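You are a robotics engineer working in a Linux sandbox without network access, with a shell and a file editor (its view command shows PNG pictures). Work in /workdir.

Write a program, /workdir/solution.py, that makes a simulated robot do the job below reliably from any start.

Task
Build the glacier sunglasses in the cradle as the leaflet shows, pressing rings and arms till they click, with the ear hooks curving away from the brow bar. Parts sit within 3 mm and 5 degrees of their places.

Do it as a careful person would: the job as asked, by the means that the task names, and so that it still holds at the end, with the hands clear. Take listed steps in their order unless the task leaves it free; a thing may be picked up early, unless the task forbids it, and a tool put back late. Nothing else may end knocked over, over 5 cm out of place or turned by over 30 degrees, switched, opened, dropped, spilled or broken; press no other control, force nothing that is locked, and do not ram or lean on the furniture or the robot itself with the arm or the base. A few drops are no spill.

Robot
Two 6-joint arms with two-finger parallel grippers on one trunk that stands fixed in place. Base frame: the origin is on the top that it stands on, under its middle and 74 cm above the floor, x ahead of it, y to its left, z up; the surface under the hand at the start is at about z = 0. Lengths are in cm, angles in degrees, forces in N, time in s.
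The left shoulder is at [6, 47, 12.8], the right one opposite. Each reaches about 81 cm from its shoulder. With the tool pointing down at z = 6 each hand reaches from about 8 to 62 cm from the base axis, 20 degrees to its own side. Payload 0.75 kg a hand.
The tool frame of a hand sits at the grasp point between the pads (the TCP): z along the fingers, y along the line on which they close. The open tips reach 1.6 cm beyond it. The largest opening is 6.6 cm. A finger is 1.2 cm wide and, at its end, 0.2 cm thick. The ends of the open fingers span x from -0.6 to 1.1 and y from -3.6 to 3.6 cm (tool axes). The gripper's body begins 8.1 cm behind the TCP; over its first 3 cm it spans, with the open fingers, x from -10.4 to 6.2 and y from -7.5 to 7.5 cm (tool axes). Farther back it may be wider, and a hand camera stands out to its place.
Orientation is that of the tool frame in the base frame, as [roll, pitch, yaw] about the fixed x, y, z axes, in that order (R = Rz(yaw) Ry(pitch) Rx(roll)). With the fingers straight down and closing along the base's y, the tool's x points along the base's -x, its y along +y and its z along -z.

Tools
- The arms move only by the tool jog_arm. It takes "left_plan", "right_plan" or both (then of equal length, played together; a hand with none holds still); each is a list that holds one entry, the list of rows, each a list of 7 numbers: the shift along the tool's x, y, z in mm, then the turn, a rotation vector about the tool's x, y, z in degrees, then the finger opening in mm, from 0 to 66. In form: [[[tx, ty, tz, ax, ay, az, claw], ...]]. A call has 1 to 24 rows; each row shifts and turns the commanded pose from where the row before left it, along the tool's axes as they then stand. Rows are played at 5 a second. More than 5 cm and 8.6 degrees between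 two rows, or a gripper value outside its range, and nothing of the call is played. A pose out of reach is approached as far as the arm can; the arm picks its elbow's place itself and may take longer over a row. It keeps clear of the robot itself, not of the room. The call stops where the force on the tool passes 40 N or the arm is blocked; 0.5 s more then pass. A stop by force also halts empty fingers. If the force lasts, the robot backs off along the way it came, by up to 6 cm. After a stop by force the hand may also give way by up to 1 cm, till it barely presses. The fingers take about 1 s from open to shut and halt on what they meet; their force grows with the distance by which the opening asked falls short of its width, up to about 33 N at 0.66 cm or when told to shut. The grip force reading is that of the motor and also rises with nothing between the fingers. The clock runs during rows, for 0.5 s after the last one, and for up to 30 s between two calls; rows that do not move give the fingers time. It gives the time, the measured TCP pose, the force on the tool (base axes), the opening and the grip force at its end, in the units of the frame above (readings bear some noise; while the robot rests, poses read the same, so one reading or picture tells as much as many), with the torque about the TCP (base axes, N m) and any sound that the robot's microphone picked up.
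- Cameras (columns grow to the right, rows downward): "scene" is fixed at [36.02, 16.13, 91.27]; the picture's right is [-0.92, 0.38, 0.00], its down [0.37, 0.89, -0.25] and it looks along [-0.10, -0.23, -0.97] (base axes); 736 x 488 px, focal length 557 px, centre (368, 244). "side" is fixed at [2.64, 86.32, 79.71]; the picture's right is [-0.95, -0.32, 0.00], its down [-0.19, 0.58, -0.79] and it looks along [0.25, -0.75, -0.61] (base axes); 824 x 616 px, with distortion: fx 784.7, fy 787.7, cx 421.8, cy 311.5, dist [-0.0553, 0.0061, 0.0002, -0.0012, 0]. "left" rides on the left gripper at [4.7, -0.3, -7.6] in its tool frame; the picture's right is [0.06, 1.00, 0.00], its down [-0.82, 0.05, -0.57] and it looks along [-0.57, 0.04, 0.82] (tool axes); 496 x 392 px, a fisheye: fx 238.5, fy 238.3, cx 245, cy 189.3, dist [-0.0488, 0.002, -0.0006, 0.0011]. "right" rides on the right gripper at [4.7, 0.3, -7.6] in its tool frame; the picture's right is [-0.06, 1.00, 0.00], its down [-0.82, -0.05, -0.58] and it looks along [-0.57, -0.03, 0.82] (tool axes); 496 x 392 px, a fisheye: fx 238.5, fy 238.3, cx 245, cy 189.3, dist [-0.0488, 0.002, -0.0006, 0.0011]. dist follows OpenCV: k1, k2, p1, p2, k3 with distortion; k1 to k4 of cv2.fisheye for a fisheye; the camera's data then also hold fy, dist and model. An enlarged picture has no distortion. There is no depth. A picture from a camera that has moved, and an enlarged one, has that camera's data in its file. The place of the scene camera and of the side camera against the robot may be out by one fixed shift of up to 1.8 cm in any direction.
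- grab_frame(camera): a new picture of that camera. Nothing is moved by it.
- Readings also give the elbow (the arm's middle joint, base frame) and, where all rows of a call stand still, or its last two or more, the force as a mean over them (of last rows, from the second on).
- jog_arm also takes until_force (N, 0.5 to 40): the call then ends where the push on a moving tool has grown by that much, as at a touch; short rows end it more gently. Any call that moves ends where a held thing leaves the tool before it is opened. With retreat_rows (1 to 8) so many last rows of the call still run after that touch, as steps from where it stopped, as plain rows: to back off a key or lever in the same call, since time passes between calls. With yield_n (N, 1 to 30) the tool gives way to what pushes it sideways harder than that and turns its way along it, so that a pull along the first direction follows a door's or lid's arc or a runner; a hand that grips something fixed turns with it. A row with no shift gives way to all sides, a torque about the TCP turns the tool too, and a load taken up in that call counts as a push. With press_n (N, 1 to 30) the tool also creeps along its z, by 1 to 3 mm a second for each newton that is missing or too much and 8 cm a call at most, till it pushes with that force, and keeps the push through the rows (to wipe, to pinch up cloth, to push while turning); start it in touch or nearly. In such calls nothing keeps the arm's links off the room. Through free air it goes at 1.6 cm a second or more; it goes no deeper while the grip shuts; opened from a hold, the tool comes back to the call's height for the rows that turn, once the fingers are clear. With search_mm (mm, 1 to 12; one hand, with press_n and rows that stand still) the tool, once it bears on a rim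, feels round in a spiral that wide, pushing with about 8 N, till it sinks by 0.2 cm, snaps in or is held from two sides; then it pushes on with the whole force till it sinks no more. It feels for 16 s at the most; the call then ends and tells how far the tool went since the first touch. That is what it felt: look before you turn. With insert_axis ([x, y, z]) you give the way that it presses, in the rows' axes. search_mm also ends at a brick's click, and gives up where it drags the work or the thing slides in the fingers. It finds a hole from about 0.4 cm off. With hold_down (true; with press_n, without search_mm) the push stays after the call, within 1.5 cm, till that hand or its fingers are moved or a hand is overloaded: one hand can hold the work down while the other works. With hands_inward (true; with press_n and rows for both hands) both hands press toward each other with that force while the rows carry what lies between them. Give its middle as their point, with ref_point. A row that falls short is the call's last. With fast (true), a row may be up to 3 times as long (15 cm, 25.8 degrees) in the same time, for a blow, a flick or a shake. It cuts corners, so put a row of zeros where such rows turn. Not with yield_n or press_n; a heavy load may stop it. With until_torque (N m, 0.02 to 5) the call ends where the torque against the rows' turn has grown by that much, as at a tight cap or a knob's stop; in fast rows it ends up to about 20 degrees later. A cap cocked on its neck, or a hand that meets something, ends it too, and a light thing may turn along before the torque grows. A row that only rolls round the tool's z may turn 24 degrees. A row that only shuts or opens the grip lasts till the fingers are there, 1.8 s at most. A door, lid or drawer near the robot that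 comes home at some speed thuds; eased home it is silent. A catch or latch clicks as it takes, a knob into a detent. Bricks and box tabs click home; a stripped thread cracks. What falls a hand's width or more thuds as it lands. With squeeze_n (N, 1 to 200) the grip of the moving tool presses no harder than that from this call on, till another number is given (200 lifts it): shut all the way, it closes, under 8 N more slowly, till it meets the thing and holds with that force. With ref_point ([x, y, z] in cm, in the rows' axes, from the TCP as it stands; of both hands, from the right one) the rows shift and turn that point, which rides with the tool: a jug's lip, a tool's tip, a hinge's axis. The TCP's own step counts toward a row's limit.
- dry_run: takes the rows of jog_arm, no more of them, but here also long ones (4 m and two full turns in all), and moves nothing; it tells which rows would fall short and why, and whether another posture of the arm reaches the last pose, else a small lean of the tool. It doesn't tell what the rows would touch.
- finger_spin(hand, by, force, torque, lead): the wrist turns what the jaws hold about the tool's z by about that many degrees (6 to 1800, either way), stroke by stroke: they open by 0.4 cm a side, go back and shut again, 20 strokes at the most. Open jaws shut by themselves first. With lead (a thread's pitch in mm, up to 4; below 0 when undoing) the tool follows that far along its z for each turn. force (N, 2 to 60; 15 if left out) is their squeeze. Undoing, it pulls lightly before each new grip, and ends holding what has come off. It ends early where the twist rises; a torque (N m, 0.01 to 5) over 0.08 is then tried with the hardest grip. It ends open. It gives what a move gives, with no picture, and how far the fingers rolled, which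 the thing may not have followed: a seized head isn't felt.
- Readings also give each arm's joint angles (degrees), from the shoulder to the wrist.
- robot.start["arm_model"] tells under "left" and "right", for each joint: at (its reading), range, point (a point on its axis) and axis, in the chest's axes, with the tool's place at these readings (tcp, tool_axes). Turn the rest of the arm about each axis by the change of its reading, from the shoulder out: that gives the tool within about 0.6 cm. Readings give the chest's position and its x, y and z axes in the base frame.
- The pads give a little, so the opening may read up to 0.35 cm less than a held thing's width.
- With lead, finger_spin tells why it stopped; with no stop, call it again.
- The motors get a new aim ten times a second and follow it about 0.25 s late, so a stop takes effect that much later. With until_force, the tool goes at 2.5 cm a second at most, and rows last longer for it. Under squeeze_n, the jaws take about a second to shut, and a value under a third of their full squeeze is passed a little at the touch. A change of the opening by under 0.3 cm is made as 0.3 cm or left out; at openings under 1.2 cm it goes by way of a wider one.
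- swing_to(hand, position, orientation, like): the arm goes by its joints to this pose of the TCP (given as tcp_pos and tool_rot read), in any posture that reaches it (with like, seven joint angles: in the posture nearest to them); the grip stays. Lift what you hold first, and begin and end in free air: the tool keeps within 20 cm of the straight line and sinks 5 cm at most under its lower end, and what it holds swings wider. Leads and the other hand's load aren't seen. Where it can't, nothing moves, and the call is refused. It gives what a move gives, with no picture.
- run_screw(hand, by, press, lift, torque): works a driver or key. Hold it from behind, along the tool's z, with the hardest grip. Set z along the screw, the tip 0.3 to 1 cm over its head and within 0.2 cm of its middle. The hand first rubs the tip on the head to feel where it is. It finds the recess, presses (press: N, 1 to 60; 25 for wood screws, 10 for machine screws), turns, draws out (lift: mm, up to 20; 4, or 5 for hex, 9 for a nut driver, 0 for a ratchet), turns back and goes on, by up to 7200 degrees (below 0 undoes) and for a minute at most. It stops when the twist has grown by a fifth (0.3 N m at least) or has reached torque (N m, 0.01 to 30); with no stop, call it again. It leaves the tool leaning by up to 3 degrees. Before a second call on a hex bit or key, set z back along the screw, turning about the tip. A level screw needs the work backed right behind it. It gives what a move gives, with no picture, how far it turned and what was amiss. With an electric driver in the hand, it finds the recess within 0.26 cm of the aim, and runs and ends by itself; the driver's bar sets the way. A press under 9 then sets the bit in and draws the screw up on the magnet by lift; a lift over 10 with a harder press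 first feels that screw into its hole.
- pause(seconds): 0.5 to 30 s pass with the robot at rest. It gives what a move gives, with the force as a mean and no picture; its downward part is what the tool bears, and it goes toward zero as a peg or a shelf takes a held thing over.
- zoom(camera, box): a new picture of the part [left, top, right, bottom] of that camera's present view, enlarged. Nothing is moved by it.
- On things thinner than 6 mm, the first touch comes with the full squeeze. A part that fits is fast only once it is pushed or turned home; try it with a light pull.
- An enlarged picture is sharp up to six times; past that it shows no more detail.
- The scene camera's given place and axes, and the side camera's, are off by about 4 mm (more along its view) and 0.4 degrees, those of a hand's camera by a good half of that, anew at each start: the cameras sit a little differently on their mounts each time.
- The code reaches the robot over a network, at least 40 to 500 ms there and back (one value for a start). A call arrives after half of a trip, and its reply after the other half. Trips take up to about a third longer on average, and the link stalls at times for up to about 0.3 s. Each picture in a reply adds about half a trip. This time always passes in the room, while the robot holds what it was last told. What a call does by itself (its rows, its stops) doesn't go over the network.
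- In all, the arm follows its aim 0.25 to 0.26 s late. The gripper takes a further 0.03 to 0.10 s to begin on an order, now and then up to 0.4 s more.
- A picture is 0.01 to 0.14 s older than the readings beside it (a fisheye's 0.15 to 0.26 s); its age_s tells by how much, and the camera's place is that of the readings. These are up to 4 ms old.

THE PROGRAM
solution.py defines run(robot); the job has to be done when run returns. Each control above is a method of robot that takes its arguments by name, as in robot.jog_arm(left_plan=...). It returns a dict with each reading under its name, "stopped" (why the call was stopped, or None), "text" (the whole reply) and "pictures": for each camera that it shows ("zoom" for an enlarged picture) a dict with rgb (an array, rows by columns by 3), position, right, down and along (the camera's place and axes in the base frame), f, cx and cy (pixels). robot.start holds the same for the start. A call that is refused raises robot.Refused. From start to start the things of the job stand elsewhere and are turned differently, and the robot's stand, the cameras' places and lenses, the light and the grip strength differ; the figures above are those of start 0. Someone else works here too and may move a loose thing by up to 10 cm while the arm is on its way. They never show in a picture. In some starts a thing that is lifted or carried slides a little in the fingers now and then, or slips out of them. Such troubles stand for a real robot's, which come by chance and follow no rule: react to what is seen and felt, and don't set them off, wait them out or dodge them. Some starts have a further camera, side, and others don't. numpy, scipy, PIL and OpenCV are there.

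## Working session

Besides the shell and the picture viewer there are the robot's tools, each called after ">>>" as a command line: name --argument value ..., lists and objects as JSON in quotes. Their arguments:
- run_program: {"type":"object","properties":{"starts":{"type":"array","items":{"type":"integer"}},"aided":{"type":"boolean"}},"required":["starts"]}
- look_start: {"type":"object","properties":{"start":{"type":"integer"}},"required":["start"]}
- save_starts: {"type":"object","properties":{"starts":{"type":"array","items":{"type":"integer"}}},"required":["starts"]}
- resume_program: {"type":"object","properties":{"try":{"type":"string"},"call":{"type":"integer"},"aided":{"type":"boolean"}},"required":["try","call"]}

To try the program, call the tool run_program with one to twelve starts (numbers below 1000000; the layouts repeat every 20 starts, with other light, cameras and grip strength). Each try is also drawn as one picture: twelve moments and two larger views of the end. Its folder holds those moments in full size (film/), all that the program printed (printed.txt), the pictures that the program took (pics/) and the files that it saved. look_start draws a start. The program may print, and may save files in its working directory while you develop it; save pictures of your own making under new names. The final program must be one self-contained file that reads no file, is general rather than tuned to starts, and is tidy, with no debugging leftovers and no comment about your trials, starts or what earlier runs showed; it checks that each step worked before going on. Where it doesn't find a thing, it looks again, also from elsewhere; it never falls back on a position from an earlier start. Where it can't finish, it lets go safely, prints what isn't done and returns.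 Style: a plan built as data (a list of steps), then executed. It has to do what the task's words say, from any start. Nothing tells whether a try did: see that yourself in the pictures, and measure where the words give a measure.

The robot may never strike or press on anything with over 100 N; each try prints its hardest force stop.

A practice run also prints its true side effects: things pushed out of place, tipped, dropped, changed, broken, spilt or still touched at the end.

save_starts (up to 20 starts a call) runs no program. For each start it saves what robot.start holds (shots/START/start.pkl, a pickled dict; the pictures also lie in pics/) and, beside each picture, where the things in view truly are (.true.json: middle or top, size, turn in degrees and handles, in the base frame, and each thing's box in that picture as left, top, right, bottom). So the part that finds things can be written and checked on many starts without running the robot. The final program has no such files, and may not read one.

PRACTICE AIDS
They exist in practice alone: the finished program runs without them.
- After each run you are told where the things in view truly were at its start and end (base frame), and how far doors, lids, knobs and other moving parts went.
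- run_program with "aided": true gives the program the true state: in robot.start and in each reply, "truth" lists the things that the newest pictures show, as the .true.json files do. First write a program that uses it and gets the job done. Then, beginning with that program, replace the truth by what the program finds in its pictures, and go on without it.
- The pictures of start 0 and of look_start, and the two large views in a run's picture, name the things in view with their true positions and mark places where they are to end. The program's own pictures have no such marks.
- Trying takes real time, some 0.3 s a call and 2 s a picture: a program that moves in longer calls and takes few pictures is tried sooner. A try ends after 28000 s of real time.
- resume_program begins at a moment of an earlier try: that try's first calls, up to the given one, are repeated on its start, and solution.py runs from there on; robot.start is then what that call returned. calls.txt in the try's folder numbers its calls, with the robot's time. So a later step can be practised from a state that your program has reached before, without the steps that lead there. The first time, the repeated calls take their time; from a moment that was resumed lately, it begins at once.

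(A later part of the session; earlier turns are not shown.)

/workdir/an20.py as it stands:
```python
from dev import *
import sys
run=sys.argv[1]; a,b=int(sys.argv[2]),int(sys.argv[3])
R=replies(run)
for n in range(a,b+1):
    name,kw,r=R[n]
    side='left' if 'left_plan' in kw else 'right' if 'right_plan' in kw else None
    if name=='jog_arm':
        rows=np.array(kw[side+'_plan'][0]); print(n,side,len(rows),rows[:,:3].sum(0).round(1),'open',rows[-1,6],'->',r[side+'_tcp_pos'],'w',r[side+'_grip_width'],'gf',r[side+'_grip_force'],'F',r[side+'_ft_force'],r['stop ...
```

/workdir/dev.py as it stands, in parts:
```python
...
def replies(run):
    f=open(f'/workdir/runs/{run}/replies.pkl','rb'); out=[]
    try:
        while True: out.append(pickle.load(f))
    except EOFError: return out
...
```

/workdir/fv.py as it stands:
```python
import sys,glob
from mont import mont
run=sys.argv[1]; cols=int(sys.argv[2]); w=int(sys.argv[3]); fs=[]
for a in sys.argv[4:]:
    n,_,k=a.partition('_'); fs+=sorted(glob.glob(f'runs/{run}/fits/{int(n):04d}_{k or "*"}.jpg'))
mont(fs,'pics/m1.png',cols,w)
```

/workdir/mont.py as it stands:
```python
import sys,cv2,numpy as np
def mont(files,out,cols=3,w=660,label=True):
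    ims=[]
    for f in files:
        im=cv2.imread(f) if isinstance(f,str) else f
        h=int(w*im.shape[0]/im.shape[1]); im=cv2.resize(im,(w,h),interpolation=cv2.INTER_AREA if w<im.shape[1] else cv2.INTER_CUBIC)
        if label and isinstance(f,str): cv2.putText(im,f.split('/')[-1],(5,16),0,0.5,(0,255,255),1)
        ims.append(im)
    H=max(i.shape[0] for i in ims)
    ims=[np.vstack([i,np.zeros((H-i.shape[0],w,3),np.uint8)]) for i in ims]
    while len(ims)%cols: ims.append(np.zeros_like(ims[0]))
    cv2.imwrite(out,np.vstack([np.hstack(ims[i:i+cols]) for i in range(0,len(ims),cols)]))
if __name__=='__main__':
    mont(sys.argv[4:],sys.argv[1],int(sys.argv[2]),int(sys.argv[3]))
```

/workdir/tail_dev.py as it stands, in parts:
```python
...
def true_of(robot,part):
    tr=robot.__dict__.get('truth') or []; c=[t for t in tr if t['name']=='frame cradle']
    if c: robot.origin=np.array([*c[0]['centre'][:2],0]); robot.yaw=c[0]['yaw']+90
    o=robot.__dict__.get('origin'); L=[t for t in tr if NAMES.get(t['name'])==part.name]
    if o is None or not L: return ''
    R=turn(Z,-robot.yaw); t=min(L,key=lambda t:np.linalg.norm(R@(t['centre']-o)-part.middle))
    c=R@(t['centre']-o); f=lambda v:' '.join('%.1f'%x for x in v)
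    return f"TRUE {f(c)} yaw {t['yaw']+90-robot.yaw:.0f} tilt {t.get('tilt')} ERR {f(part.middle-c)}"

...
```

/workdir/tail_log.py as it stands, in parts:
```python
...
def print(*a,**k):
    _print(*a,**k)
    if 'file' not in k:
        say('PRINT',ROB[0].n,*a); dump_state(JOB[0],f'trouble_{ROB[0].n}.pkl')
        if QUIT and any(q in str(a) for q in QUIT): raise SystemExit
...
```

View /workdir/runs/019_start22/film.png

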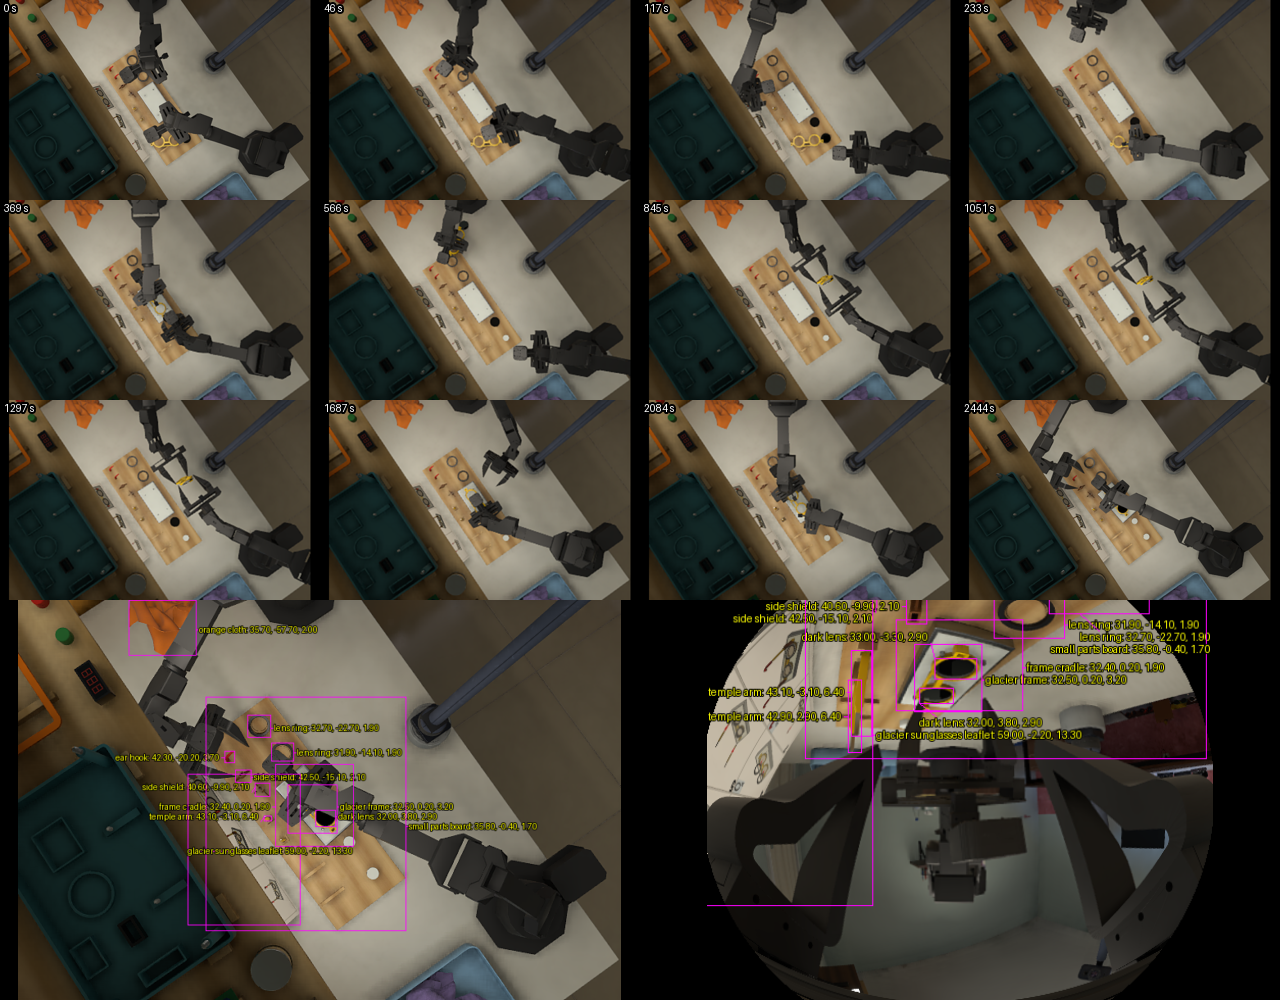

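```bash
cd /workdir && grep -v "look@\|advance" runs/019_start22/dev.txt | cut -c1-170 | tail -n +131 | grep -v "=behold.*frame" | head -70; python an20.py 019_start22 30 62 2>&1 | cut -c1-200 | head -60
```

```text
 =grip@752 [-0.00 0.05 -0.11 | -0.1 -0.1 0.2] F7 w5.39 c0
pass_on@760 right
grip@764 frame [-12.95 0.26 25.24 | -1.3 139.8 113.2]
 =grip@780 [0.09 0.00 -0.01 | 0.3 0.0 0.3] F0 w5.39 c0
let_go@780 right F-2 w5.39 c0
 =first_leg@789 frame 1.9 left w5.4/24 goal
    refit frame [-0.00 -0.00 -0.00 | -0.0 -0.0 0.0] 572 0.85 8.4s TRUE -0.1 0.0 5.1 yaw 0 tilt 1 ERR 0.0 -0.0 0.1
    refit cradle [0.02 -0.01 -0.02 | -0.1 -0.3 -0.1] 375 0.95 2.1s 
 =line_up@848 2 [-0.01 0.02 0.91 | 0.0 -0.0 -0.1]
 =ease [0.03 -0.18 2.79 | -0.4 -0.4 -0.8] F2 w5.39 c0
let_go@855 left F2 w5.39 c0
    refit frame [0.00 0.00 -0.00 | 0.0 0.0 0.0] 408 0.84 5.0s TRUE 0.0 0.0 3.2 yaw 0 tilt 0 ERR -0.0 -0.1 0.1
 =gauge@867 frame [-0.03 -0.07 2.68 | 0.2 -0.1 0.0] TRUE 0.0 0.0 3.2 yaw 0 tilt 0 ERR -0.0 -0.1 0.1
DONE frame [-0.03 -0.07 2.64 | 0.0 -0.0 0.0] TRUE 0.0 0.0 3.2 yaw 0 tilt 0 ERR -0.0 -0.1 0.0
search@867 lens missed 0
examine@867 lens [-0.82  8.57  2.74]
    refit lens [0.03 -0.05 0.16 | 5.7 -1.5 160.9] 80 0.90 0.6s TRUE -0.9 8.6 2.8 yaw -37 tilt 2 ERR 0.0 -0.1 0.1
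 =examine@884 True [-0.86 8.53 2.80 | 0.1 0.4 96.6] TRUE -0.9 8.6 2.8 yaw -37 tilt 2 ERR 0.0 -0.1 0.1
#### left lens @884 t=1823
pull_out@884 
grip@886 frame [0.02 -0.17 2.64 | 0.0 -0.0 -0.2]
 =grip@904 [-0.02 0.00 0.08 | 0.1 -0.2 0.1] F4 w5.39 c0
grip@904 lens [-0.86 8.53 2.80 | 0.1 0.4 96.6]
 =behold@909 lens [-0.90 8.64 0.08 | -0.7 -1.9 96.9] TRUE -0.9 8.6 2.8 yaw -37 tilt 1 ERR 0.1 -0.2 0.0
 =behold@917 lens [-0.89 8.61 0.04 | -1.0 -1.9 97.0] TRUE -0.8 8.5 2.8 yaw -37 tilt 1 ERR -0.0 -0.1 0.0
 =grip@923 [-0.16 0.01 -0.24 | -0.1 0.2 0.1] F0 w4.41 c0
let_go@951 left F-1 w0.00 c0
let_go@958 right F1 w5.39 c0
PRINT 966 left lens: the lens slipped out of the left hand
search@968 lens missed 0
examine@968 lens [-1.51  8.96  3.2 ]
    refit lens [-0.30 -0.50 -0.31 | 1.7 1.4 1.8] 78 0.93 0.7s TRUE -0.7 8.7 2.8 yaw -37 tilt 2 ERR -0.2 0.0 0.1
 =examine@985 True [-0.97 8.72 2.80 | 0.2 0.4 97.8] TRUE -0.7 8.7 2.8 yaw -37 tilt 2 ERR -0.2 0.0 0.1
#### left lens @985 t=2002
pull_out@985 
grip@987 frame [-0.09 -0.08 2.69 | -0.4 0.4 0.1]
 =grip@1005 [-0.05 0.00 -0.05 | 0.0 0.1 -0.2] F4 w5.39 c0
grip@1005 lens [-0.97 8.74 2.81 | 0.1 0.5 97.8]
 =behold@1012 lens [-0.89 8.79 0.08 | -2.5 -0.1 98.1] TRUE -0.7 8.7 2.8 yaw -37 tilt 1 ERR -0.2 0.1 0.0
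 =behold@1018 lens [-0.88 8.79 0.12 | -3.2 -0.1 98.2] TRUE -0.7 8.7 2.8 yaw -37 tilt 1 ERR -0.2 0.1 0.1
 =grip@1022 [0.15 0.04 -0.12 | 0.0 -0.4 0.6] F4 w4.41 c0
let_go@1111 right F4 w5.32 c0
    refit frame [0.00 0.00 -0.00 | 0.0 0.1 0.0] 236 0.88 2.1s TRUE 0.1 -0.0 3.2 yaw 1 tilt 0 ERR -0.9 0.8 0.0
 =gauge@1128 frame [0.08 0.08 2.62 | 0.1 0.9 1.4] TRUE 0.1 -0.0 3.2 yaw 1 tilt 0 ERR -0.9 0.8 0.0
 =pull_out@1128 
DONE left lens [-0.04 -0.04 1.45 | -60.5 169.2 -1.6] TRUE -1.8 13.3 3.5 yaw -40 tilt 4 ERR -1.9 0.7 -0.1
#### left lens @1128 t=2187
 =first_leg@1128 lens 0.6 left w4.4/1 goal
 =behold@1135 lens [0.01 -0.02 -0.09 | -0.1 -1.8 -0.6] TRUE 0.2 3.7 6.9 yaw -34 tilt 4 ERR -1.1 0.8 0.1
 =behold@1145 lens [0.01 -0.01 -0.06 | 0.4 -3.2 -0.6] TRUE -0.1 3.8 4.7 yaw -34 tilt 3 ERR -1.1 0.7 -0.0
    refit lens [-0.00 0.00 -0.01 | 0.1 -0.5 -0.6] 98 0.92 1.0s TRUE -0.1 3.8 4.7 yaw -34 tilt 3 ERR -1.1 0.7 -0.0
 =behold@1152 lens [0.04 -0.03 -0.08 | -0.4 -4.0 -0.2] TRUE -0.0 3.7 4.0 yaw -33 tilt 1 ERR -1.1 0.7 0.1
 =behold@1164 lens [0.05 -0.02 -0.09 | -0.2 -4.3 -0.2] TRUE 0.1 3.7 4.0 yaw -33 tilt 1 ERR -1.1 0.7 0.0
 =behold@1174 lens [0.06 -0.02 -0.09 | 0.0 -4.5 -0.4] TRUE -0.1 3.6 3.9 yaw -33 tilt 1 ERR -1.1 0.7 0.0
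 =line_up@1174 2 [0.01 0.05 1.01 | 0.0 -0.5 0.1]
 =ease [-1.16 4.36 3.63 | 1.1 0.5 105.9] F3 w4.41 c0
let_go@1176 left F3 w4.41 c0
 =behold@1189 lens [0.05 3.55 0.29 | 4.7 2.5 100.2] TRUE -0.1 3.6 2.9 yaw -32 tilt 0 ERR -1.0 0.7 0.1
    refit lens [-0.01 -0.00 0.00 | -0.0 -0.5 0.2] 107 0.87 0.8s TRUE -0.1 3.6 2.9 yaw -32 tilt 0 ERR -1.0 0.7 0.1
 =gauge@1189 lens [0.06 3.54 0.29 | 5.1 2.1 100.3] TRUE -0.1 3.6 2.9 yaw -32 tilt 0 ERR -1.0 0.7 0.1
PRINT 1189 left lens: the lens is not in its place
search@1191 lens missed 0
examine@1191 lens [-1.14  4.36  2.94]
    refit lens [-0.04 -0.06 0.08 | -0.3 -4.7 88.5] 68 0.76 0.8s TRUE -0.1 3.6 2.9 yaw -32 tilt 0 ERR -1.0 0.7 0.1
 =examine@1209 True [-1.08 4.34 2.92 | -4.4 3.6 -165.7] TRUE -0.1 3.6 2.9 yaw -32 tilt 0 ERR -1.0 0.7 0.1
#### right lens @1209 t=2345
 =first_leg@1209 lens 0.7 left w4.5/12 goal
grip@1209 lens [-1.99 12.50 1.80 | -0.4 0.8 -0.3]
 =behold@1214 lens [-2.00 12.50 1.81 | 1.0 0.1 -0.3] TRUE -0.3 11.8 1.9 yaw -4 tilt 0 ERR -1.7 0.7 0.0
 =behold@1220 lens [-2.00 12.52 1.82 | 1.4 0.0 -0.3] TRUE -0.3 11.8 1.9 yaw -4 tilt 0 ERR -1.7 0.7 0.0
30 left 16 [-1.  -0.3 13.2] open 57.0 -> [32.51, 9.23, 4.52] w 5.71 gf 0.0 F [-5.0, 5.3, 2.2]  []
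31 left 18 [-0.2  0.8  0. ] open 57.0 -> [32.68, 9.2, 4.65] w 5.71 gf 0.2 F [-3.5, 5.0, 4.3]  []
32 left 18 [ 0.6 -0.5  0.7] open 57.0 -> [32.65, 9.29, 4.48] w 5.71 gf 0.1 F [-5.7, 6.8, 3.1]  []
33 left 19 [-0.4 -0.3  0. ] open 57.0 -> [32.5, 9.27, 4.53] w 5.71 gf 0.0 F [-4.6, 5.8, 2.1]  []
34 left 18 [-0.2  0.4  0.1] open 57.0 -> [32.64, 9.2, 4.53] w 5.71 gf 0.1 F [-5.9, 7.3, 4.8]  []
35 left 3 [1.  0.1 1.5] open 57.0 -> [32.68, 9.17, 4.55] w 5.74 gf 1.0 F [-2.9, 7.0, 9.2]  []
36 left 3 [-2.1 -0.3 -3.3] open 57.0 -> [32.71, 9.15, 4.57] w 5.71 gf 0.3 F [-4.0, 3.8, 2.3]  []
37 left 2 [0. 0. 0.] open 0.0 -> [32.6, 9.07, 4.55] w 4.44 gf 27.7 F [-3.2, 3.8, 0.9]  []
39 left 1 [ 1.8 -1.2 -1.2] open 0.0 -> [32.61, 9.04, 4.57] w 4.44 gf 28.3 F [3.3, -1.5, 3.4]  []
40 left 1 [ 1.8 -1.1 -1.2] open 0.0 -> [32.5, 9.08, 4.55] w 4.44 gf 28.3 F [7.6, -8.1, -0.4]  []
41 left 1 [ 1.2 -0.3 -1. ] open 0.0 -> [32.45, 9.16, 4.51] w 4.44 gf 27.4 F [9.9, -11.4, -1.1]  []
42 left 1 [ 0.7 -0.1 -0.9] open 0.0 -> [32.4, 9.19, 4.53] w 4.48 gf 27.9 F [8.1, -11.6, 1.1]  []
43 right 1 [-0.2 -0.1  0. ] open 0.0 -> [33.31, -3.87, 4.17] w 5.39 gf 24.7 F [1.1, 2.2, 4.3]  []
49 left 2 [ 1.6 -1.2 -1.6] open 0.0 -> [32.38, 9.53, 4.46] w 4.44 gf 27.2 F [8.5, -11.8, -1.9]  []
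50 left 1 [ 0.3 -1.2 -1.1] open 0.0 -> [32.32, 9.63, 4.49] w 4.44 gf 27.2 F [10.8, -12.7, -0.7]  []
51 right 2 [-1.   0.2  0.1] open 0.0 -> [33.22, -3.76, 4.2] w 5.35 gf 24.0 F [4.4, 7.9, 6.1]  []
57 left 2 [0. 0. 0.] open 48.4 -> [32.21, 9.85, 5.07] w 4.87 gf 0.1 F [-2.2, 1.8, 3.2]  []
58 left 3 [ 0.1 -0.5 -7. ] open 48.4 -> [31.99, 10.15, 4.89] w 4.87 gf 0.2 F [6.8, -7.3, -5.0]  []
60 left 3 [ 0.1 -0.4 -7. ] open 48.4 -> [31.99, 10.56, 5.36] w 4.87 gf 0.0 F [7.0, -7.2, -5.8]  []
62 left 2 [0. 0. 0.] open 66.0 -> [31.92, 10.66, 5.4] w 6.54 gf 0.1 F [4.5, -6.1, -4.0]  []
```

```bash
cd /workdir && cat an20.py an32.py; sed -n 1,40p runs/019_start22/dev.txt | cut -c1-200; cat dev.py
```

```text
from dev import *
import sys
run=sys.argv[1]; a,b=int(sys.argv[2]),int(sys.argv[3])
R=replies(run)
for n in range(a,b+1):
    name,kw,r=R[n]
    side='left' if 'left_plan' in kw else 'right' if 'right_plan' in kw else None
    if name=='jog_arm':
        rows=np.array(kw[side+'_plan'][0]); print(n,side,len(rows),rows[:,:3].sum(0).round(1),'open',rows[-1,6],'->',r[side+'_tcp_pos'],'w',r[side+'_grip_width'],'gf',r[side+'_grip_force'],'F',r[side+'_ft_force'],r['stopped'] or '', re.findall('heard.*',r['text']))
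from dev import *
import sys
r=sys.argv[1]; R=replies(r)
for n in range(int(sys.argv[2]),int(sys.argv[3])):
    name,kw,rep=R[n]; tr=rep.get('truth') or []
    f=[(t['name'][-5:],t['centre'],t['yaw'],t.get('tilt')) for t in tr if t['name'] in('glacier frame','dark lens')]
    if name in('jog_arm',): print(n,name,rep['t'],rep['left_tcp_pos'],rep['left_ft_force'],re.findall('heard.*',rep['text']),rep['stopped'] or '')
    elif f and name=='zoom': print(n,f)
#### left lens @172 t=313
pull_out@172 
grip@174 frame [0.07 -0.00 2.67 | 0.2 -0.0 0.3]
  look@179 t=330 0.6s r[0.26 0.08 -0.10 | -0.1 -0.2 0.1] bo99/103 cr232/241 ri45/56 ri38/41 ar24/27 ho18/18 ho18/19 fr216/231 sh18/19
 =behold@179 frame [0.05 0.01 2.67 | 0.1 0.2 0.3] TRUE 0.1 0.1 3.2 yaw 1 tilt 0 ERR -0.0 -0.1 0.1
  look@185 t=342 0.6s r[0.03 -0.00 -0.01 | 0.0 0.0 0.1] bo91/97 cr213/222 ri53/65 ri45/47 ar13/14 ho16/16 ho13/13 fr244/265 sh21/21
 =behold@185 frame [0.06 0.01 2.66 | -0.0 0.4 0.3] TRUE 0.1 0.1 3.2 yaw 1 tilt 0 ERR -0.0 -0.1 0.1
 =advance@188 -1.0 0.24 True F5 w6.54 c0
 =grip@190 [-0.01 0.02 0.02 | 0.3 -0.3 -0.1] F5 w5.39 c0
grip@190 lens [-0.36 8.91 2.77 | -0.7 -0.5 -60.4]
  look@195 t=362 0.7s l[0.32 0.09 -0.11 | -0.6 -0.0 0.1] bo71/74 cr181/214 le58/69 le61/74 fr120/143
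 =behold@195 lens [-0.41 8.86 0.07 | 2.5 -1.0 -60.6] TRUE -0.5 8.9 2.8 yaw -57 tilt 2 ERR 0.0 -0.1 0.0
  look@201 t=375 0.8s l[0.02 0.02 0.01 | -0.0 0.1 0.0] bo93/97 cr191/221 le66/75 le73/80 fr143/177 sh11/13 sh10/10
 =behold@201 lens [-0.43 8.82 0.05 | 2.9 -1.4 -60.6] TRUE -0.5 8.9 2.8 yaw -57 tilt 2 ERR 0.0 -0.1 -0.0
 =advance@207 -1.0 0.18 False F9 w5.74 c0
 =grip@210 [-0.35 -0.04 -0.22 | -0.2 0.3 0.9] F-0 w4.44 c0
 =advance@214 0.0 0.25 True F1 w4.48 c0
  look@220 t=410 2.5s l[0.08 -0.01 -0.03 | 0.0 0.0 -0.1] r[0.08 -0.02 -0.00 | -0.0 -0.1 0.0] bo169/174 cr307/333 le53/62 le45/57 ri72/92 ri50/59 ho17/19 fr369/449 sh18/20 ho13/15
 =behold@220 frame [0.02 -0.00 -0.21 | -1.3 -0.3 -1.6] TRUE 0.1 0.1 3.3 yaw 2 tilt 1 ERR -0.0 -0.0 0.1
 =advance@222 0.0 0.25 True F-1 w4.44 c0
  look@228 t=419 3.3s l[-0.03 0.07 0.00 | 0.1 -0.4 -0.1] r[-0.14 0.26 0.02 | 0.1 -0.1 0.2] bo88/165 cr168/314 le39/60 le22/63 ri42/82 ho12/19 ho11/18 fr103/436 sh5/17 ri33/49 ar9/10
    refit frame [0.00 0.14 -0.01 | -2.2 0.4 -0.1] 116 0.26 4.2s TRUE 1.6 0.6 6.4 yaw 0 tilt 82 ERR -1.3 -0.4 -2.3
let_go@228 left F0 w4.34 c0
PRINT 230 left lens: the frame slipped out of the right hand
PRINT 232 left lens: the frame slipped out of the right hand
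 =advance@239 1.0 1.50 True F-6 w0.21 c0
search@240 frame missed 0
examine@240 frame [-0.04  0.02  3.26]
  look@247 t=457 0.8s l[0.19 0.03 -0.11 | -0.1 0.0 -0.0] bo52/53 cr72/76 ri14/16 ar10/15 fr0/72
  look@250 t=460 1.5s l[-0.03 0.03 0.02 | 0.1 0.1 0.0] bo93/110 cr226/234 le0/28 ri36/40 ri5/14 ar19/23 ar25/30 fr0/218 sh17/21 sh18/18
  look@254 t=469 0.8s l[0.10 -0.10 0.01 | -0.2 0.3 0.2] bo81/87 cr38/59 ri28/34 ar13/14 ar10/11 fr0/38
  look@257 t=471 1.2s l[0.05 -0.01 -0.02 | -0.0 0.0 -0.1] bo149/164 cr140/169 le11/21 le0/15 ri28/33 ar39/41 ar32/38 fr2/120 sh21/21
    refit frame [0.00 0.00 0.00 | 0.0 0.0 0.0] 0 0.00 3.9s TRUE -8.7 -29.1 0.9 yaw 126 tilt 178 ERR 8.7 29.1 2.4
 =examine@257 False [-0.04 0.02 2.66 | 0.1 0.3 0.0] TRUE -8.7 -29.1 0.9 yaw 126 tilt 178 ERR 8.7 29.1 2.4
  look@264 t=488 0.4s l[0.00 -0.01 -0.02 | 0.1 -0.0 0.1] r[0.21 0.08 -0.17 | 0.4 -0.3 0.2] bo113/121 cr97/129 le15/16 ri33/42 ri22/34 ar10/10 ho9/10 ho9/10 sh14/15 sh11/12
examine@264 frame [ -9.18 -28.26   1.23]
  look@271 t=507 0.1s r[0.28 0.11 -0.10 | -0.3 0.5 0.3] bo18/22 ri17/18 ri18/22
  look@274 t=509 0.2s r[-0.10 -0.01 -0.05 | -0.2 0.3 0.0] bo41/51 ri16/17 ri57/68
  look@279 t=519 0.2s r[0.06 -0.14 -0.11 | 0.1 -0.1 -0.2] bo34/35 cr11/14 ri18/21 ri15/24 ar11/11
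  look@282 t=520 0.6s r[0.04 -0.08 -0.04 | -0.1 0.0 -0.1] bo63/70 cr16/20 ri37/48 ri53/64 ar11/11
import glob,os,pickle
exec(''.join(open(f).read()+'\n' for f in sorted(glob.glob('/workdir/src/[a-z]_*.py'))))
from mont import mont
def load(run):
    L=pickle.load(open(f'runs/{run}/log.pkl','rb'))
    return L,[e for e in L if 'png' in e]
def img(e): return cv2.imdecode(e['png'],1)
def pic(e): return dict(e['pic'],rgb=img(e)[:,:,::-1])
def campose(p): return pose(p['position'],nearest_rotation(np.array([p['right'],p['down'],p['along']]).T))
def eul(r): return Rotation.from_euler('xyz',r,degrees=True).as_matrix()
def rd(r,h): return pose(r[h+'_tcp_pos'],eul(r[h+'_tool_rot']))
def overlay(shot,F=None,k=1,bodies=None):
    im=np.ascontiguousarray(shot.rgb[:,:,::-1]).astype(np.uint8)
    im=cv2.resize(im,None,fx=k,fy=k,interpolation=cv2.INTER_CUBIC) if k!=1 else im
    pt=lambda a:(int(((a[0]+.5)*k-.5)*16),int(((a[1]+.5)*k-.5)*16))
    for b in F or []:
        if not b.matched: continue
        sm=outline_samples(shot,b,F,9)
        if not len(sm['P']): continue
        uv=shot.pixels(apply(b.T,sm['P'])); miss=np.nan_to_num(find_edges(shot,uv,sm['normal'],sm['weights'],np.full(len(uv),4.)),nan=1e3)
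        for a,m in zip(uv,miss): cv2.circle(im,pt(a),20,(0,255,0) if abs(m)<1.5 else (255,0,255) if abs(m)<500 else (0,0,255),-1,cv2.LINE_AA,4)
    for b in bodies or []:
        V=inv(shot.camera.T)@b.T; e=b.shape.outline(inv(V)[:3,3])
        for i,j,_ in e:
            Q=apply(V,np.linspace(b.shape.corners[i],b.shape.corners[j],8))
            if (Q[:,2]>.3).all(): cv2.polylines(im,[np.clip([pt(a) for a in shot.project(Q)],-1e6,1e6).astype(np.int32)],False,(255,255,0),1,cv2.LINE_AA,4)
    return im
np.set_printoptions(precision=3,suppress=True,linewidth=160)
def replies(run):
    f=open(f'/workdir/runs/{run}/replies.pkl','rb'); out=[]
    try:
        while True: out.append(pickle.load(f))
    except EOFError: return out
class Replay: pass
def state(path):
    u=type('U',(pickle.Unpickler,),dict(persistent_load=lambda s,i:SHAPES[i[1]] if i[0]=='shape' else None if i[0]=='robot' else globals()[i[1]]))
    return upgrade(u(open('/workdir/runs/'+path,'rb')).load())
def tw(T):
    d=untwist(T); return '[%.2f %.2f %.2f | %.1f %.1f %.1f]'%(*d[:3],*np.degrees(d[3:]))
def nearest(scene,hand,q,width=None):
    out=[]
    ol=hand.outline_at(q,hand.width if width is None else width); nm=['f+','f-','palm','fore']
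    if hand.held: ol.append((hand.held.shape,hand.true_pose(q)@hand.held.local)); nm.append('held')
    for b in scene.fixtures+scene.parts+hand.partner.bodies:
        if b is hand.held: continue
        for n,(s,T) in zip(nm,ol): out.append((round(separation(s,T,b.shape,b.T,5),2),n,b.name))
    return sorted(out)[:3]
def pictures(run):
    """call number -> picture (with rgb), for zoom calls and grab_frame calls"""
    R=replies(run); fs=sorted(f for f in glob.glob(f'runs/{run}/pics/*.png') if not os.path.basename(f).startswith('000'))
    fs.sort(key=lambda f:int(os.path.basename(f).split('_')[0]))
    ns=[n for n in range(1,len(R)) if R[n][0] in('zoom','grab_frame')]
    return R,dict(zip(ns,fs))
def picture(R,F,n):
    p=list(R[n][2]['pictures'].values())[0]; return dict(p,rgb=cv2.imread(F[n])[:,:,::-1])

def upgrade(job):
    sc=job.scene
    if not hasattr(sc,'cradle'):
        sc.cradle=Body('cradle',SHAPES['cradle'],freedom=np.array([1,1,0.02,0.02,0.02,1])); sc.cradle.loosen(.1,.5); sc.parts.insert(0,sc.cradle); job.parts['cradle']=sc.cradle; job.setbacks=Counter()
        f=job.parts.get('frame')
        if f and f.parent is sc.board: f.parent=sc.cradle
    if not hasattr(sc,'ghosts'): sc.ghosts={}; sc.cradle.freedom=LEVEL
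    for p in sc.stock:
        if np.shape(p.freedom)==(6,) and np.allclose(p.freedom,LEVEL): p.freedom=LEVEL
    return job
```

```bash
cd /workdir && python an20.py 019_start22 750 780 2>&1 | cut -c1-160; echo; python an20.py 019_start22 848 945 2>&1 | cut -c1-160; python fv.py 019_start22 4 390 220_2 220_3 228_2 228_3 1018_1 1040_2 1040_3 1111_2 2>&1 | tail -3; ls runs/019_start22/fits | sed -n '/^10[2-9]\|^11[0-2]/p' | tr '\n' ' '
```

```text
750 left 2 [0. 0. 0.] open 0.0 -> [32.16, 8.97, 4.58] w 4.41 gf 27.4 F [-5.6, 7.1, 0.7]  []
752 left 1 [ 1.7 -1.4 -1.1] open 0.0 -> [32.17, 8.97, 4.58] w 4.41 gf 27.8 F [0.3, 0.2, 1.2]  []
753 left 1 [ 1.7 -1.4 -1. ] open 0.0 -> [32.16, 9.01, 4.53] w 4.41 gf 28.6 F [5.0, -3.3, 0.8]  []
754 left 1 [ 1.2 -1.3 -1.1] open 0.0 -> [32.08, 9.05, 4.52] w 4.41 gf 28.6 F [9.2, -8.4, 0.7]  []
755 left 1 [ 0.6 -0.7 -0.8] open 0.0 -> [32.05, 9.06, 4.52] w 4.41 gf 28.5 F [8.7, -9.1, 0.2]  []
756 left 1 [ 0.6 -0.6 -0.8] open 0.0 -> [31.94, 9.1, 4.53] w 4.41 gf 27.6 F [10.9, -12.5, -1.4]  []
757 right 2 [-0.4  0.5  0.1] open 0.0 -> [32.93, -3.95, 4.21] w 5.39 gf 24.7 F [-0.1, -0.1, 4.4]  []
763 left 2 [ 1.5 -1.4 -1.5] open 0.0 -> [31.75, 9.26, 4.54] w 4.41 gf 28.0 F [10.3, -12.0, -2.7]  []
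764 left 1 [ 0.6 -0.5 -0.8] open 0.0 -> [31.67, 9.29, 4.54] w 4.41 gf 27.9 F [11.0, -12.8, -3.9]  []
765 right 2 [-1.2  1.3  0.4] open 0.0 -> [32.75, -3.8, 4.21] w 5.39 gf 25.0 F [4.7, 8.7, 5.8]  []
771 left 2 [ 1.6 -1.3 -1.4] open 0.0 -> [31.58, 9.41, 4.56] w 4.41 gf 27.7 F [10.2, -13.8, -5.2]  []
772 left 1 [ 0.9 -0.8 -0.8] open 0.0 -> [31.38, 9.53, 4.6] w 4.41 gf 28.5 F [11.4, -14.8, -4.8]  []
773 right 3 [-1.8  1.6  0.4] open 0.0 -> [32.51, -3.57, 4.2] w 5.39 gf 24.4 F [4.6, 10.7, 6.6]  []
779 left 1 [ 1.8 -1.3 -1. ] open 0.0 -> [31.04, 9.99, 4.92] w 0.0 gf 21.3 F [-2.0, 1.5, -1.2] stopped in row 1 (left hand): the held thing left the tool; the co
780 left 2 [0. 0. 0.] open 14.0 -> [31.04, 9.94, 4.96] w 1.4 gf 0.0 F [0.0, -0.8, 2.0]  []

848 left 3 [0.  0.  2.2] open 57.0 -> [31.53, 9.97, 4.32] w 5.71 gf 0.0 F [0.1, 1.8, 4.9]  []
849 left 2 [0. 0. 0.] open 0.0 -> [31.42, 9.79, 4.34] w 4.41 gf 28.2 F [-1.9, 1.5, 4.9]  []
851 left 2 [-2.5 -0.5  0. ] open 0.0 -> [31.43, 9.8, 4.32] w 4.41 gf 27.7 F [6.4, -10.1, 7.5]  []
852 left 1 [-2.4 -0.4 -0.1] open 0.0 -> [31.41, 9.84, 4.32] w 4.41 gf 28.4 F [7.8, -12.3, 5.9]  []
853 left 1 [-2.  -0.3 -0.1] open 0.0 -> [31.33, 9.97, 4.31] w 4.41 gf 27.4 F [9.5, -13.6, 4.0]  []
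854 left 1 [-1.1  0.1 -0.2] open 0.0 -> [31.32, 9.98, 4.32] w 4.41 gf 27.7 F [6.7, -9.9, 3.3]  []
855 right 1 [-0.6  0.4 -0.2] open 0.0 -> [32.24, -3.87, 3.99] w 5.39 gf 24.4 F [1.2, 1.9, 4.3]  []
861 left 2 [-2.5 -0.4 -0.2] open 0.0 -> [31.25, 10.03, 4.32] w 4.41 gf 28.2 F [9.1, -13.6, 2.2]  []
862 left 1 [-2.1 -0.4 -0.2] open 0.0 -> [31.12, 10.15, 4.31] w 4.41 gf 27.7 F [10.6, -15.2, 2.2]  []
863 right 2 [-1.5  1.1 -0.2] open 0.0 -> [32.08, -3.73, 3.98] w 5.39 gf 24.7 F [-1.2, 2.1, 2.8]  []
869 left 2 [-2.5 -0.4 -0.1] open 0.0 -> [30.95, 10.24, 4.32] w 4.41 gf 27.8 F [9.7, -15.3, 0.6]  []
870 left 1 [-1.1 -0.5 -0.1] open 0.0 -> [30.75, 10.36, 4.34] w 4.41 gf 27.7 F [11.7, -17.2, 1.2]  []
871 right 3 [-2.1  1.8 -0.2] open 0.0 -> [31.79, -3.5, 3.98] w 5.39 gf 24.4 F [-1.0, 2.9, 2.0]  []
877 left 2 [-2.5 -0.5  0. ] open 0.0 -> [30.53, 10.49, 4.35] w 4.41 gf 27.5 F [11.8, -19.5, 2.4]  []
878 left 1 [-0.9 -0.5  0. ] open 0.0 -> [30.47, 10.51, 4.33] w 4.41 gf 27.8 F [11.6, -18.8, 2.1]  []
879 right 3 [-1.7  1.6  0. ] open 0.0 -> [31.59, -3.4, 4.0] w 5.39 gf 24.6 F [-1.5, 6.3, 1.2]  []
885 left 2 [-2.4 -0.6 -0.1] open 0.0 -> [30.32, 10.61, 4.33] w 4.41 gf 27.2 F [12.0, -19.6, 1.8]  []
886 left 1 [-1.5 -0.7 -0.2] open 0.0 -> [30.16, 10.72, 4.34] w 4.41 gf 27.7 F [13.4, -22.0, -0.5]  []
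887 right 3 [-2.   1.8 -0.2] open 0.0 -> [31.4, -3.31, 3.99] w 5.39 gf 24.8 F [-6.3, -1.8, -0.2]  []
893 left 2 [-2.3 -1.3 -0.2] open 0.0 -> [29.86, 10.82, 4.33] w 4.41 gf 28.0 F [11.1, -20.7, 0.8]  []
894 left 1 [-1.4 -1.3 -0.1] open 0.0 -> [29.74, 10.89, 4.32] w 4.41 gf 27.8 F [11.8, -22.8, -0.4]  []
895 right 2 [-1.4  1.3 -0.1] open 0.0 -> [31.29, -3.22, 3.99] w 5.39 gf 24.7 F [-5.0, 4.1, -0.1]  []
901 left 2 [-2.2 -1.6  0. ] open 0.0 -> [29.62, 11.02, 4.34] w 4.41 gf 27.7 F [12.6, -23.1, -2.0]  []
902 left 1 [-1.5 -1.3 -0.1] open 0.0 -> [29.37, 11.11, 4.4] w 4.41 gf 28.1 F [12.0, -24.2, -1.2]  []
903 right 3 [-1.9  1.4  0. ] open 0.0 -> [31.23, -3.06, 4.01] w 5.39 gf 24.4 F [1.0, 15.8, 4.7]  []
909 left 2 [-2.2 -1.7  0.5] open 0.0 -> [29.35, 11.27, 4.42] w 4.41 gf 27.4 F [12.5, -25.8, -0.2]  []
910 left 1 [-1.7 -1.4  0.5] open 0.0 -> [29.17, 11.46, 4.39] w 4.41 gf 28.0 F [13.6, -25.9, -1.4]  []
911 right 4 [-2.7  1.9 -0.1] open 0.0 -> [31.05, -2.9, 4.02] w 5.39 gf 24.9 F [1.2, 18.2, 1.1]  []
917 left 2 [-2.2 -1.4  0.3] open 0.0 -> [29.0, 11.55, 4.4] w 4.41 gf 28.2 F [12.9, -27.2, -1.2]  []
918 left 1 [-1.  -1.5  0.4] open 0.0 -> [28.95, 11.58, 4.39] w 4.41 gf 28.3 F [13.2, -27.5, -0.1]  []
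919 left 1 [-0.7 -1.6  0.3] open 0.0 -> [28.93, 11.61, 4.38] w 4.41 gf 27.5 F [11.5, -25.8, -0.2]  []
920 right 3 [-1.9  1.7 -0.2] open 0.0 -> [30.95, -2.89, 4.01] w 5.39 gf 23.7 F [0.1, 18.9, 0.7]  []
926 left 2 [-2.1 -1.8  0.3] open 0.0 -> [28.67, 11.85, 4.37] w 4.41 gf 28.3 F [11.0, -29.9, 0.1]  []
927 right 3 [-1.9  1.9 -0.1] open 0.0 -> [30.91, -2.99, 4.03] w 5.35 gf 23.0 F [-5.7, 8.6, 2.4]  []
933 left 2 [-2.1 -1.9  0.1] open 0.0 -> [28.52, 12.11, 4.33] w 4.41 gf 28.4 F [10.3, -27.1, 0.7]  []
934 right 3 [-1.1  1.7  0.2] open 0.0 -> [30.92, -3.0, 4.05] w 5.32 gf 22.2 F [-6.1, 8.6, -0.2]  []
940 right 2 [0. 0. 0.] open 58.2 -> [33.12, -4.62, 3.99] w 5.77 gf 0.1 F [0.7, 6.4, 6.2]  []
941 right 3 [-0.7  0.4 -7. ] open 58.2 -> [33.26, -5.0, 4.01] w 5.81 gf 0.0 F [2.1, 7.8, 1.0]  []
942 right 3 [ 1.7 -0.3 -7.1] open 58.2 -> [33.25, -5.42, 4.06] w 5.81 gf 0.8 F [-0.7, 2.5, -3.1]  []
943 right 4 [ 4.4 -0.2 -7.2] open 58.2 -> [33.36, -5.52, 4.49] w 5.81 gf 0.3 F [5.0, 6.9, -2.0]  []
944 right 3 [ 4.9 -1.  -3.7] open 58.2 -> [33.5, -5.44, 4.79] w 5.81 gf 0.1 F [2.5, 2.7, -5.3]  []
945 right 3 [ 4.4 -1.9 -3. ] open 58.2 -> [33.28, -5.03, 5.19] w 5.81 gf 0.1 F [4.6, 3.7, -5.2]  []
1032_0.jpg 1032_1.jpg 1032_2.jpg 1032_3.jpg 1040_0.jpg 1040_1.jpg 1040_2.jpg 1040_3.jpg 1048_0.jpg 1048_1.jpg 1048_2.jpg 1048_3.jpg 1056_0.jpg 1056_1.jpg 1056_2.jpg 1056_3.jpg 1064_0.jpg 1064_1.jpg 1064_2.jpg 1064_3.jpg 1072_0.jpg 1072_1.jpg 1072_2.jpg 1072_3.jpg 1080_0.jpg 1080_1.jpg 1080_2.jpg 1080_3.jpg 1088_0.jpg 1088_1.jpg 1088_2.jpg 1088_3.jpg 1097_0.jpg 1097_1.jpg 1097_2.jpg 1097_3.jpg 1104_0.jpg 1104_1.jpg 1104_2.jpg 1104_3.jpg 1111_0.jpg 1111_1.jpg 1111_2.jpg 1111_3.jpg 1128_0.jpg 1128_1.jpg 1128_2.jpg 1128_3.jpg 
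```

```bash
cd /workdir && python fv.py 019_start22 4 390 220_2 220_3 228_2 228_3 1018_1 1056_2 1056_3 1111_2 2>&1 | tail -3; cat > an40.py <<'E'
from dev import *
import sys
R=replies(sys.argv[1]); last=None
for n in range(int(sys.argv[2]),int(sys.argv[3])):
    name,kw,rep=R[n]; tr=rep.get('truth') or []
    f=[(t['name'][-5:],t['centre'],t['yaw'],t.get('tilt')) for t in tr if t['name'] in('glacier frame','dark lens','frame cradle','small parts board') and (t['name']!='dark lens' or t['centre'][2]>2.3)]
    if f and name=='grab_frame' and f!=last: print(n,*f); last=f
E
python an40.py 019_start22 15 60; python an40.py 019_start22 840 945
```

```text
22 ('frame', [33.0, -0.2, 3.2], -89.0, 0) (' lens', [32.4, 8.6, 2.8], -147.0, 2) ('radle', [32.9, -0.3, 1.9], -90.0, 0) ('board', [35.4, -0.3, 1.7], -90.0, 0)
45 ('frame', [33.0, -0.2, 3.3], -88.0, 1) (' lens', [32.2, 8.7, 2.9], -144.0, 2) ('radle', [32.9, -0.3, 1.9], -90.0, 0) ('board', [35.4, -0.3, 1.7], -90.0, 0)
53 ('frame', [33.1, -0.1, 4.4], -88.0, 18) (' lens', [32.3, 8.8, 3.3], -145.0, 17) ('radle', [32.8, -0.2, 1.9], -90.0, 0) ('board', [35.4, -0.2, 1.7], -90.0, 0)
54 ('frame', [33.6, -0.1, 5.3], -90.0, 37) (' lens', [33.0, 8.8, 3.9], -145.0, 36) ('radle', [32.8, -0.2, 1.9], -90.0, 0) ('board', [35.4, -0.3, 1.7], -90.0, 0)
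845 ('frame', [32.4, 0.0, 3.2], -90.0, 0) (' lens', [31.5, 8.8, 2.8], -126.0, 1) ('radle', [32.4, 0.1, 1.9], -89.0, 0) ('board', [35.0, 0.0, 1.7], -90.0, 0)
857 ('frame', [32.2, 0.1, 3.2], -89.0, 0) (' lens', [31.2, 8.9, 2.9], -125.0, 1) ('radle', [32.3, 0.1, 1.9], -89.0, 0) ('board', [35.0, 0.1, 1.7], -90.0, 0)
865 ('frame', [32.0, 0.3, 3.2], -89.0, 0) (' lens', [30.9, 9.0, 2.9], -125.0, 1) ('radle', [32.1, 0.3, 1.9], -89.0, 0) ('board', [34.9, 0.2, 1.7], -89.0, 0)
873 ('frame', [31.7, 0.5, 3.2], -88.0, 0) (' lens', [30.6, 9.3, 2.9], -126.0, 1) ('radle', [31.8, 0.5, 1.9], -89.0, 0) ('board', [34.6, 0.4, 1.7], -89.0, 0)
874 ('frame', [31.7, 0.5, 3.2], -88.0, 0) (' lens', [30.5, 9.3, 2.9], -126.0, 1) ('radle', [31.8, 0.5, 1.9], -89.0, 0) ('board', [34.6, 0.4, 1.7], -89.0, 0)
881 ('frame', [31.5, 0.6, 3.2], -88.0, 0) (' lens', [30.3, 9.5, 2.9], -125.0, 1) ('radle', [31.6, 0.6, 1.9], -89.0, 0) ('board', [34.4, 0.5, 1.7], -89.0, 0)
889 ('frame', [31.3, 0.7, 3.2], -87.0, 0) (' lens', [29.9, 9.6, 2.9], -125.0, 0) ('radle', [31.3, 0.8, 1.9], -88.0, 0) ('board', [34.2, 0.6, 1.7], -89.0, 0)
897 ('frame', [31.1, 0.8, 3.2], -86.0, 0) (' lens', [29.6, 9.8, 2.9], -125.0, 1) ('radle', [31.2, 0.9, 1.9], -88.0, 0) ('board', [34.1, 0.7, 1.7], -89.0, 0)
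905 ('frame', [31.0, 1.0, 3.3], -85.0, 1) (' lens', [29.3, 10.0, 3.0], -124.0, 1) ('radle', [31.0, 1.0, 1.9], -87.0, 0) ('board', [34.1, 0.7, 1.7], -89.0, 0)
913 ('frame', [30.8, 1.2, 3.3], -85.0, 1) (' lens', [29.1, 10.3, 3.0], -125.0, 1) ('radle', [30.8, 1.2, 1.9], -87.0, 0) ('board', [34.0, 0.8, 1.7], -89.0, 0)
922 ('frame', [30.7, 1.3, 3.3], -84.0, 0) (' lens', [28.8, 10.5, 3.0], -125.0, 1) ('radle', [30.7, 1.3, 1.9], -86.0, 0) ('board', [33.9, 0.9, 1.7], -89.0, 0)
929 ('frame', [30.6, 1.5, 3.3], -83.0, 1) (' lens', [28.6, 10.7, 3.0], -125.0, 1) ('radle', [30.5, 1.5, 1.9], -85.0, 0) ('board', [33.9, 0.9, 1.7], -89.0, 0)
936 ('frame', [32.4, 0.3, 3.2], -82.0, 0) (' lens', [29.1, 12.9, 2.6], -123.0, 3) ('radle', [32.3, 0.2, 1.9], -83.0, 0) ('board', [35.7, -0.4, 1.7], -87.0, 0)
937 ('frame', [32.4, 0.3, 3.2], -82.0, 0) (' lens', [29.1, 12.9, 2.6], -123.0, 4) ('radle', [32.3, 0.2, 1.9], -83.0, 0) ('board', [35.7, -0.4, 1.7], -87.0, 0)
```

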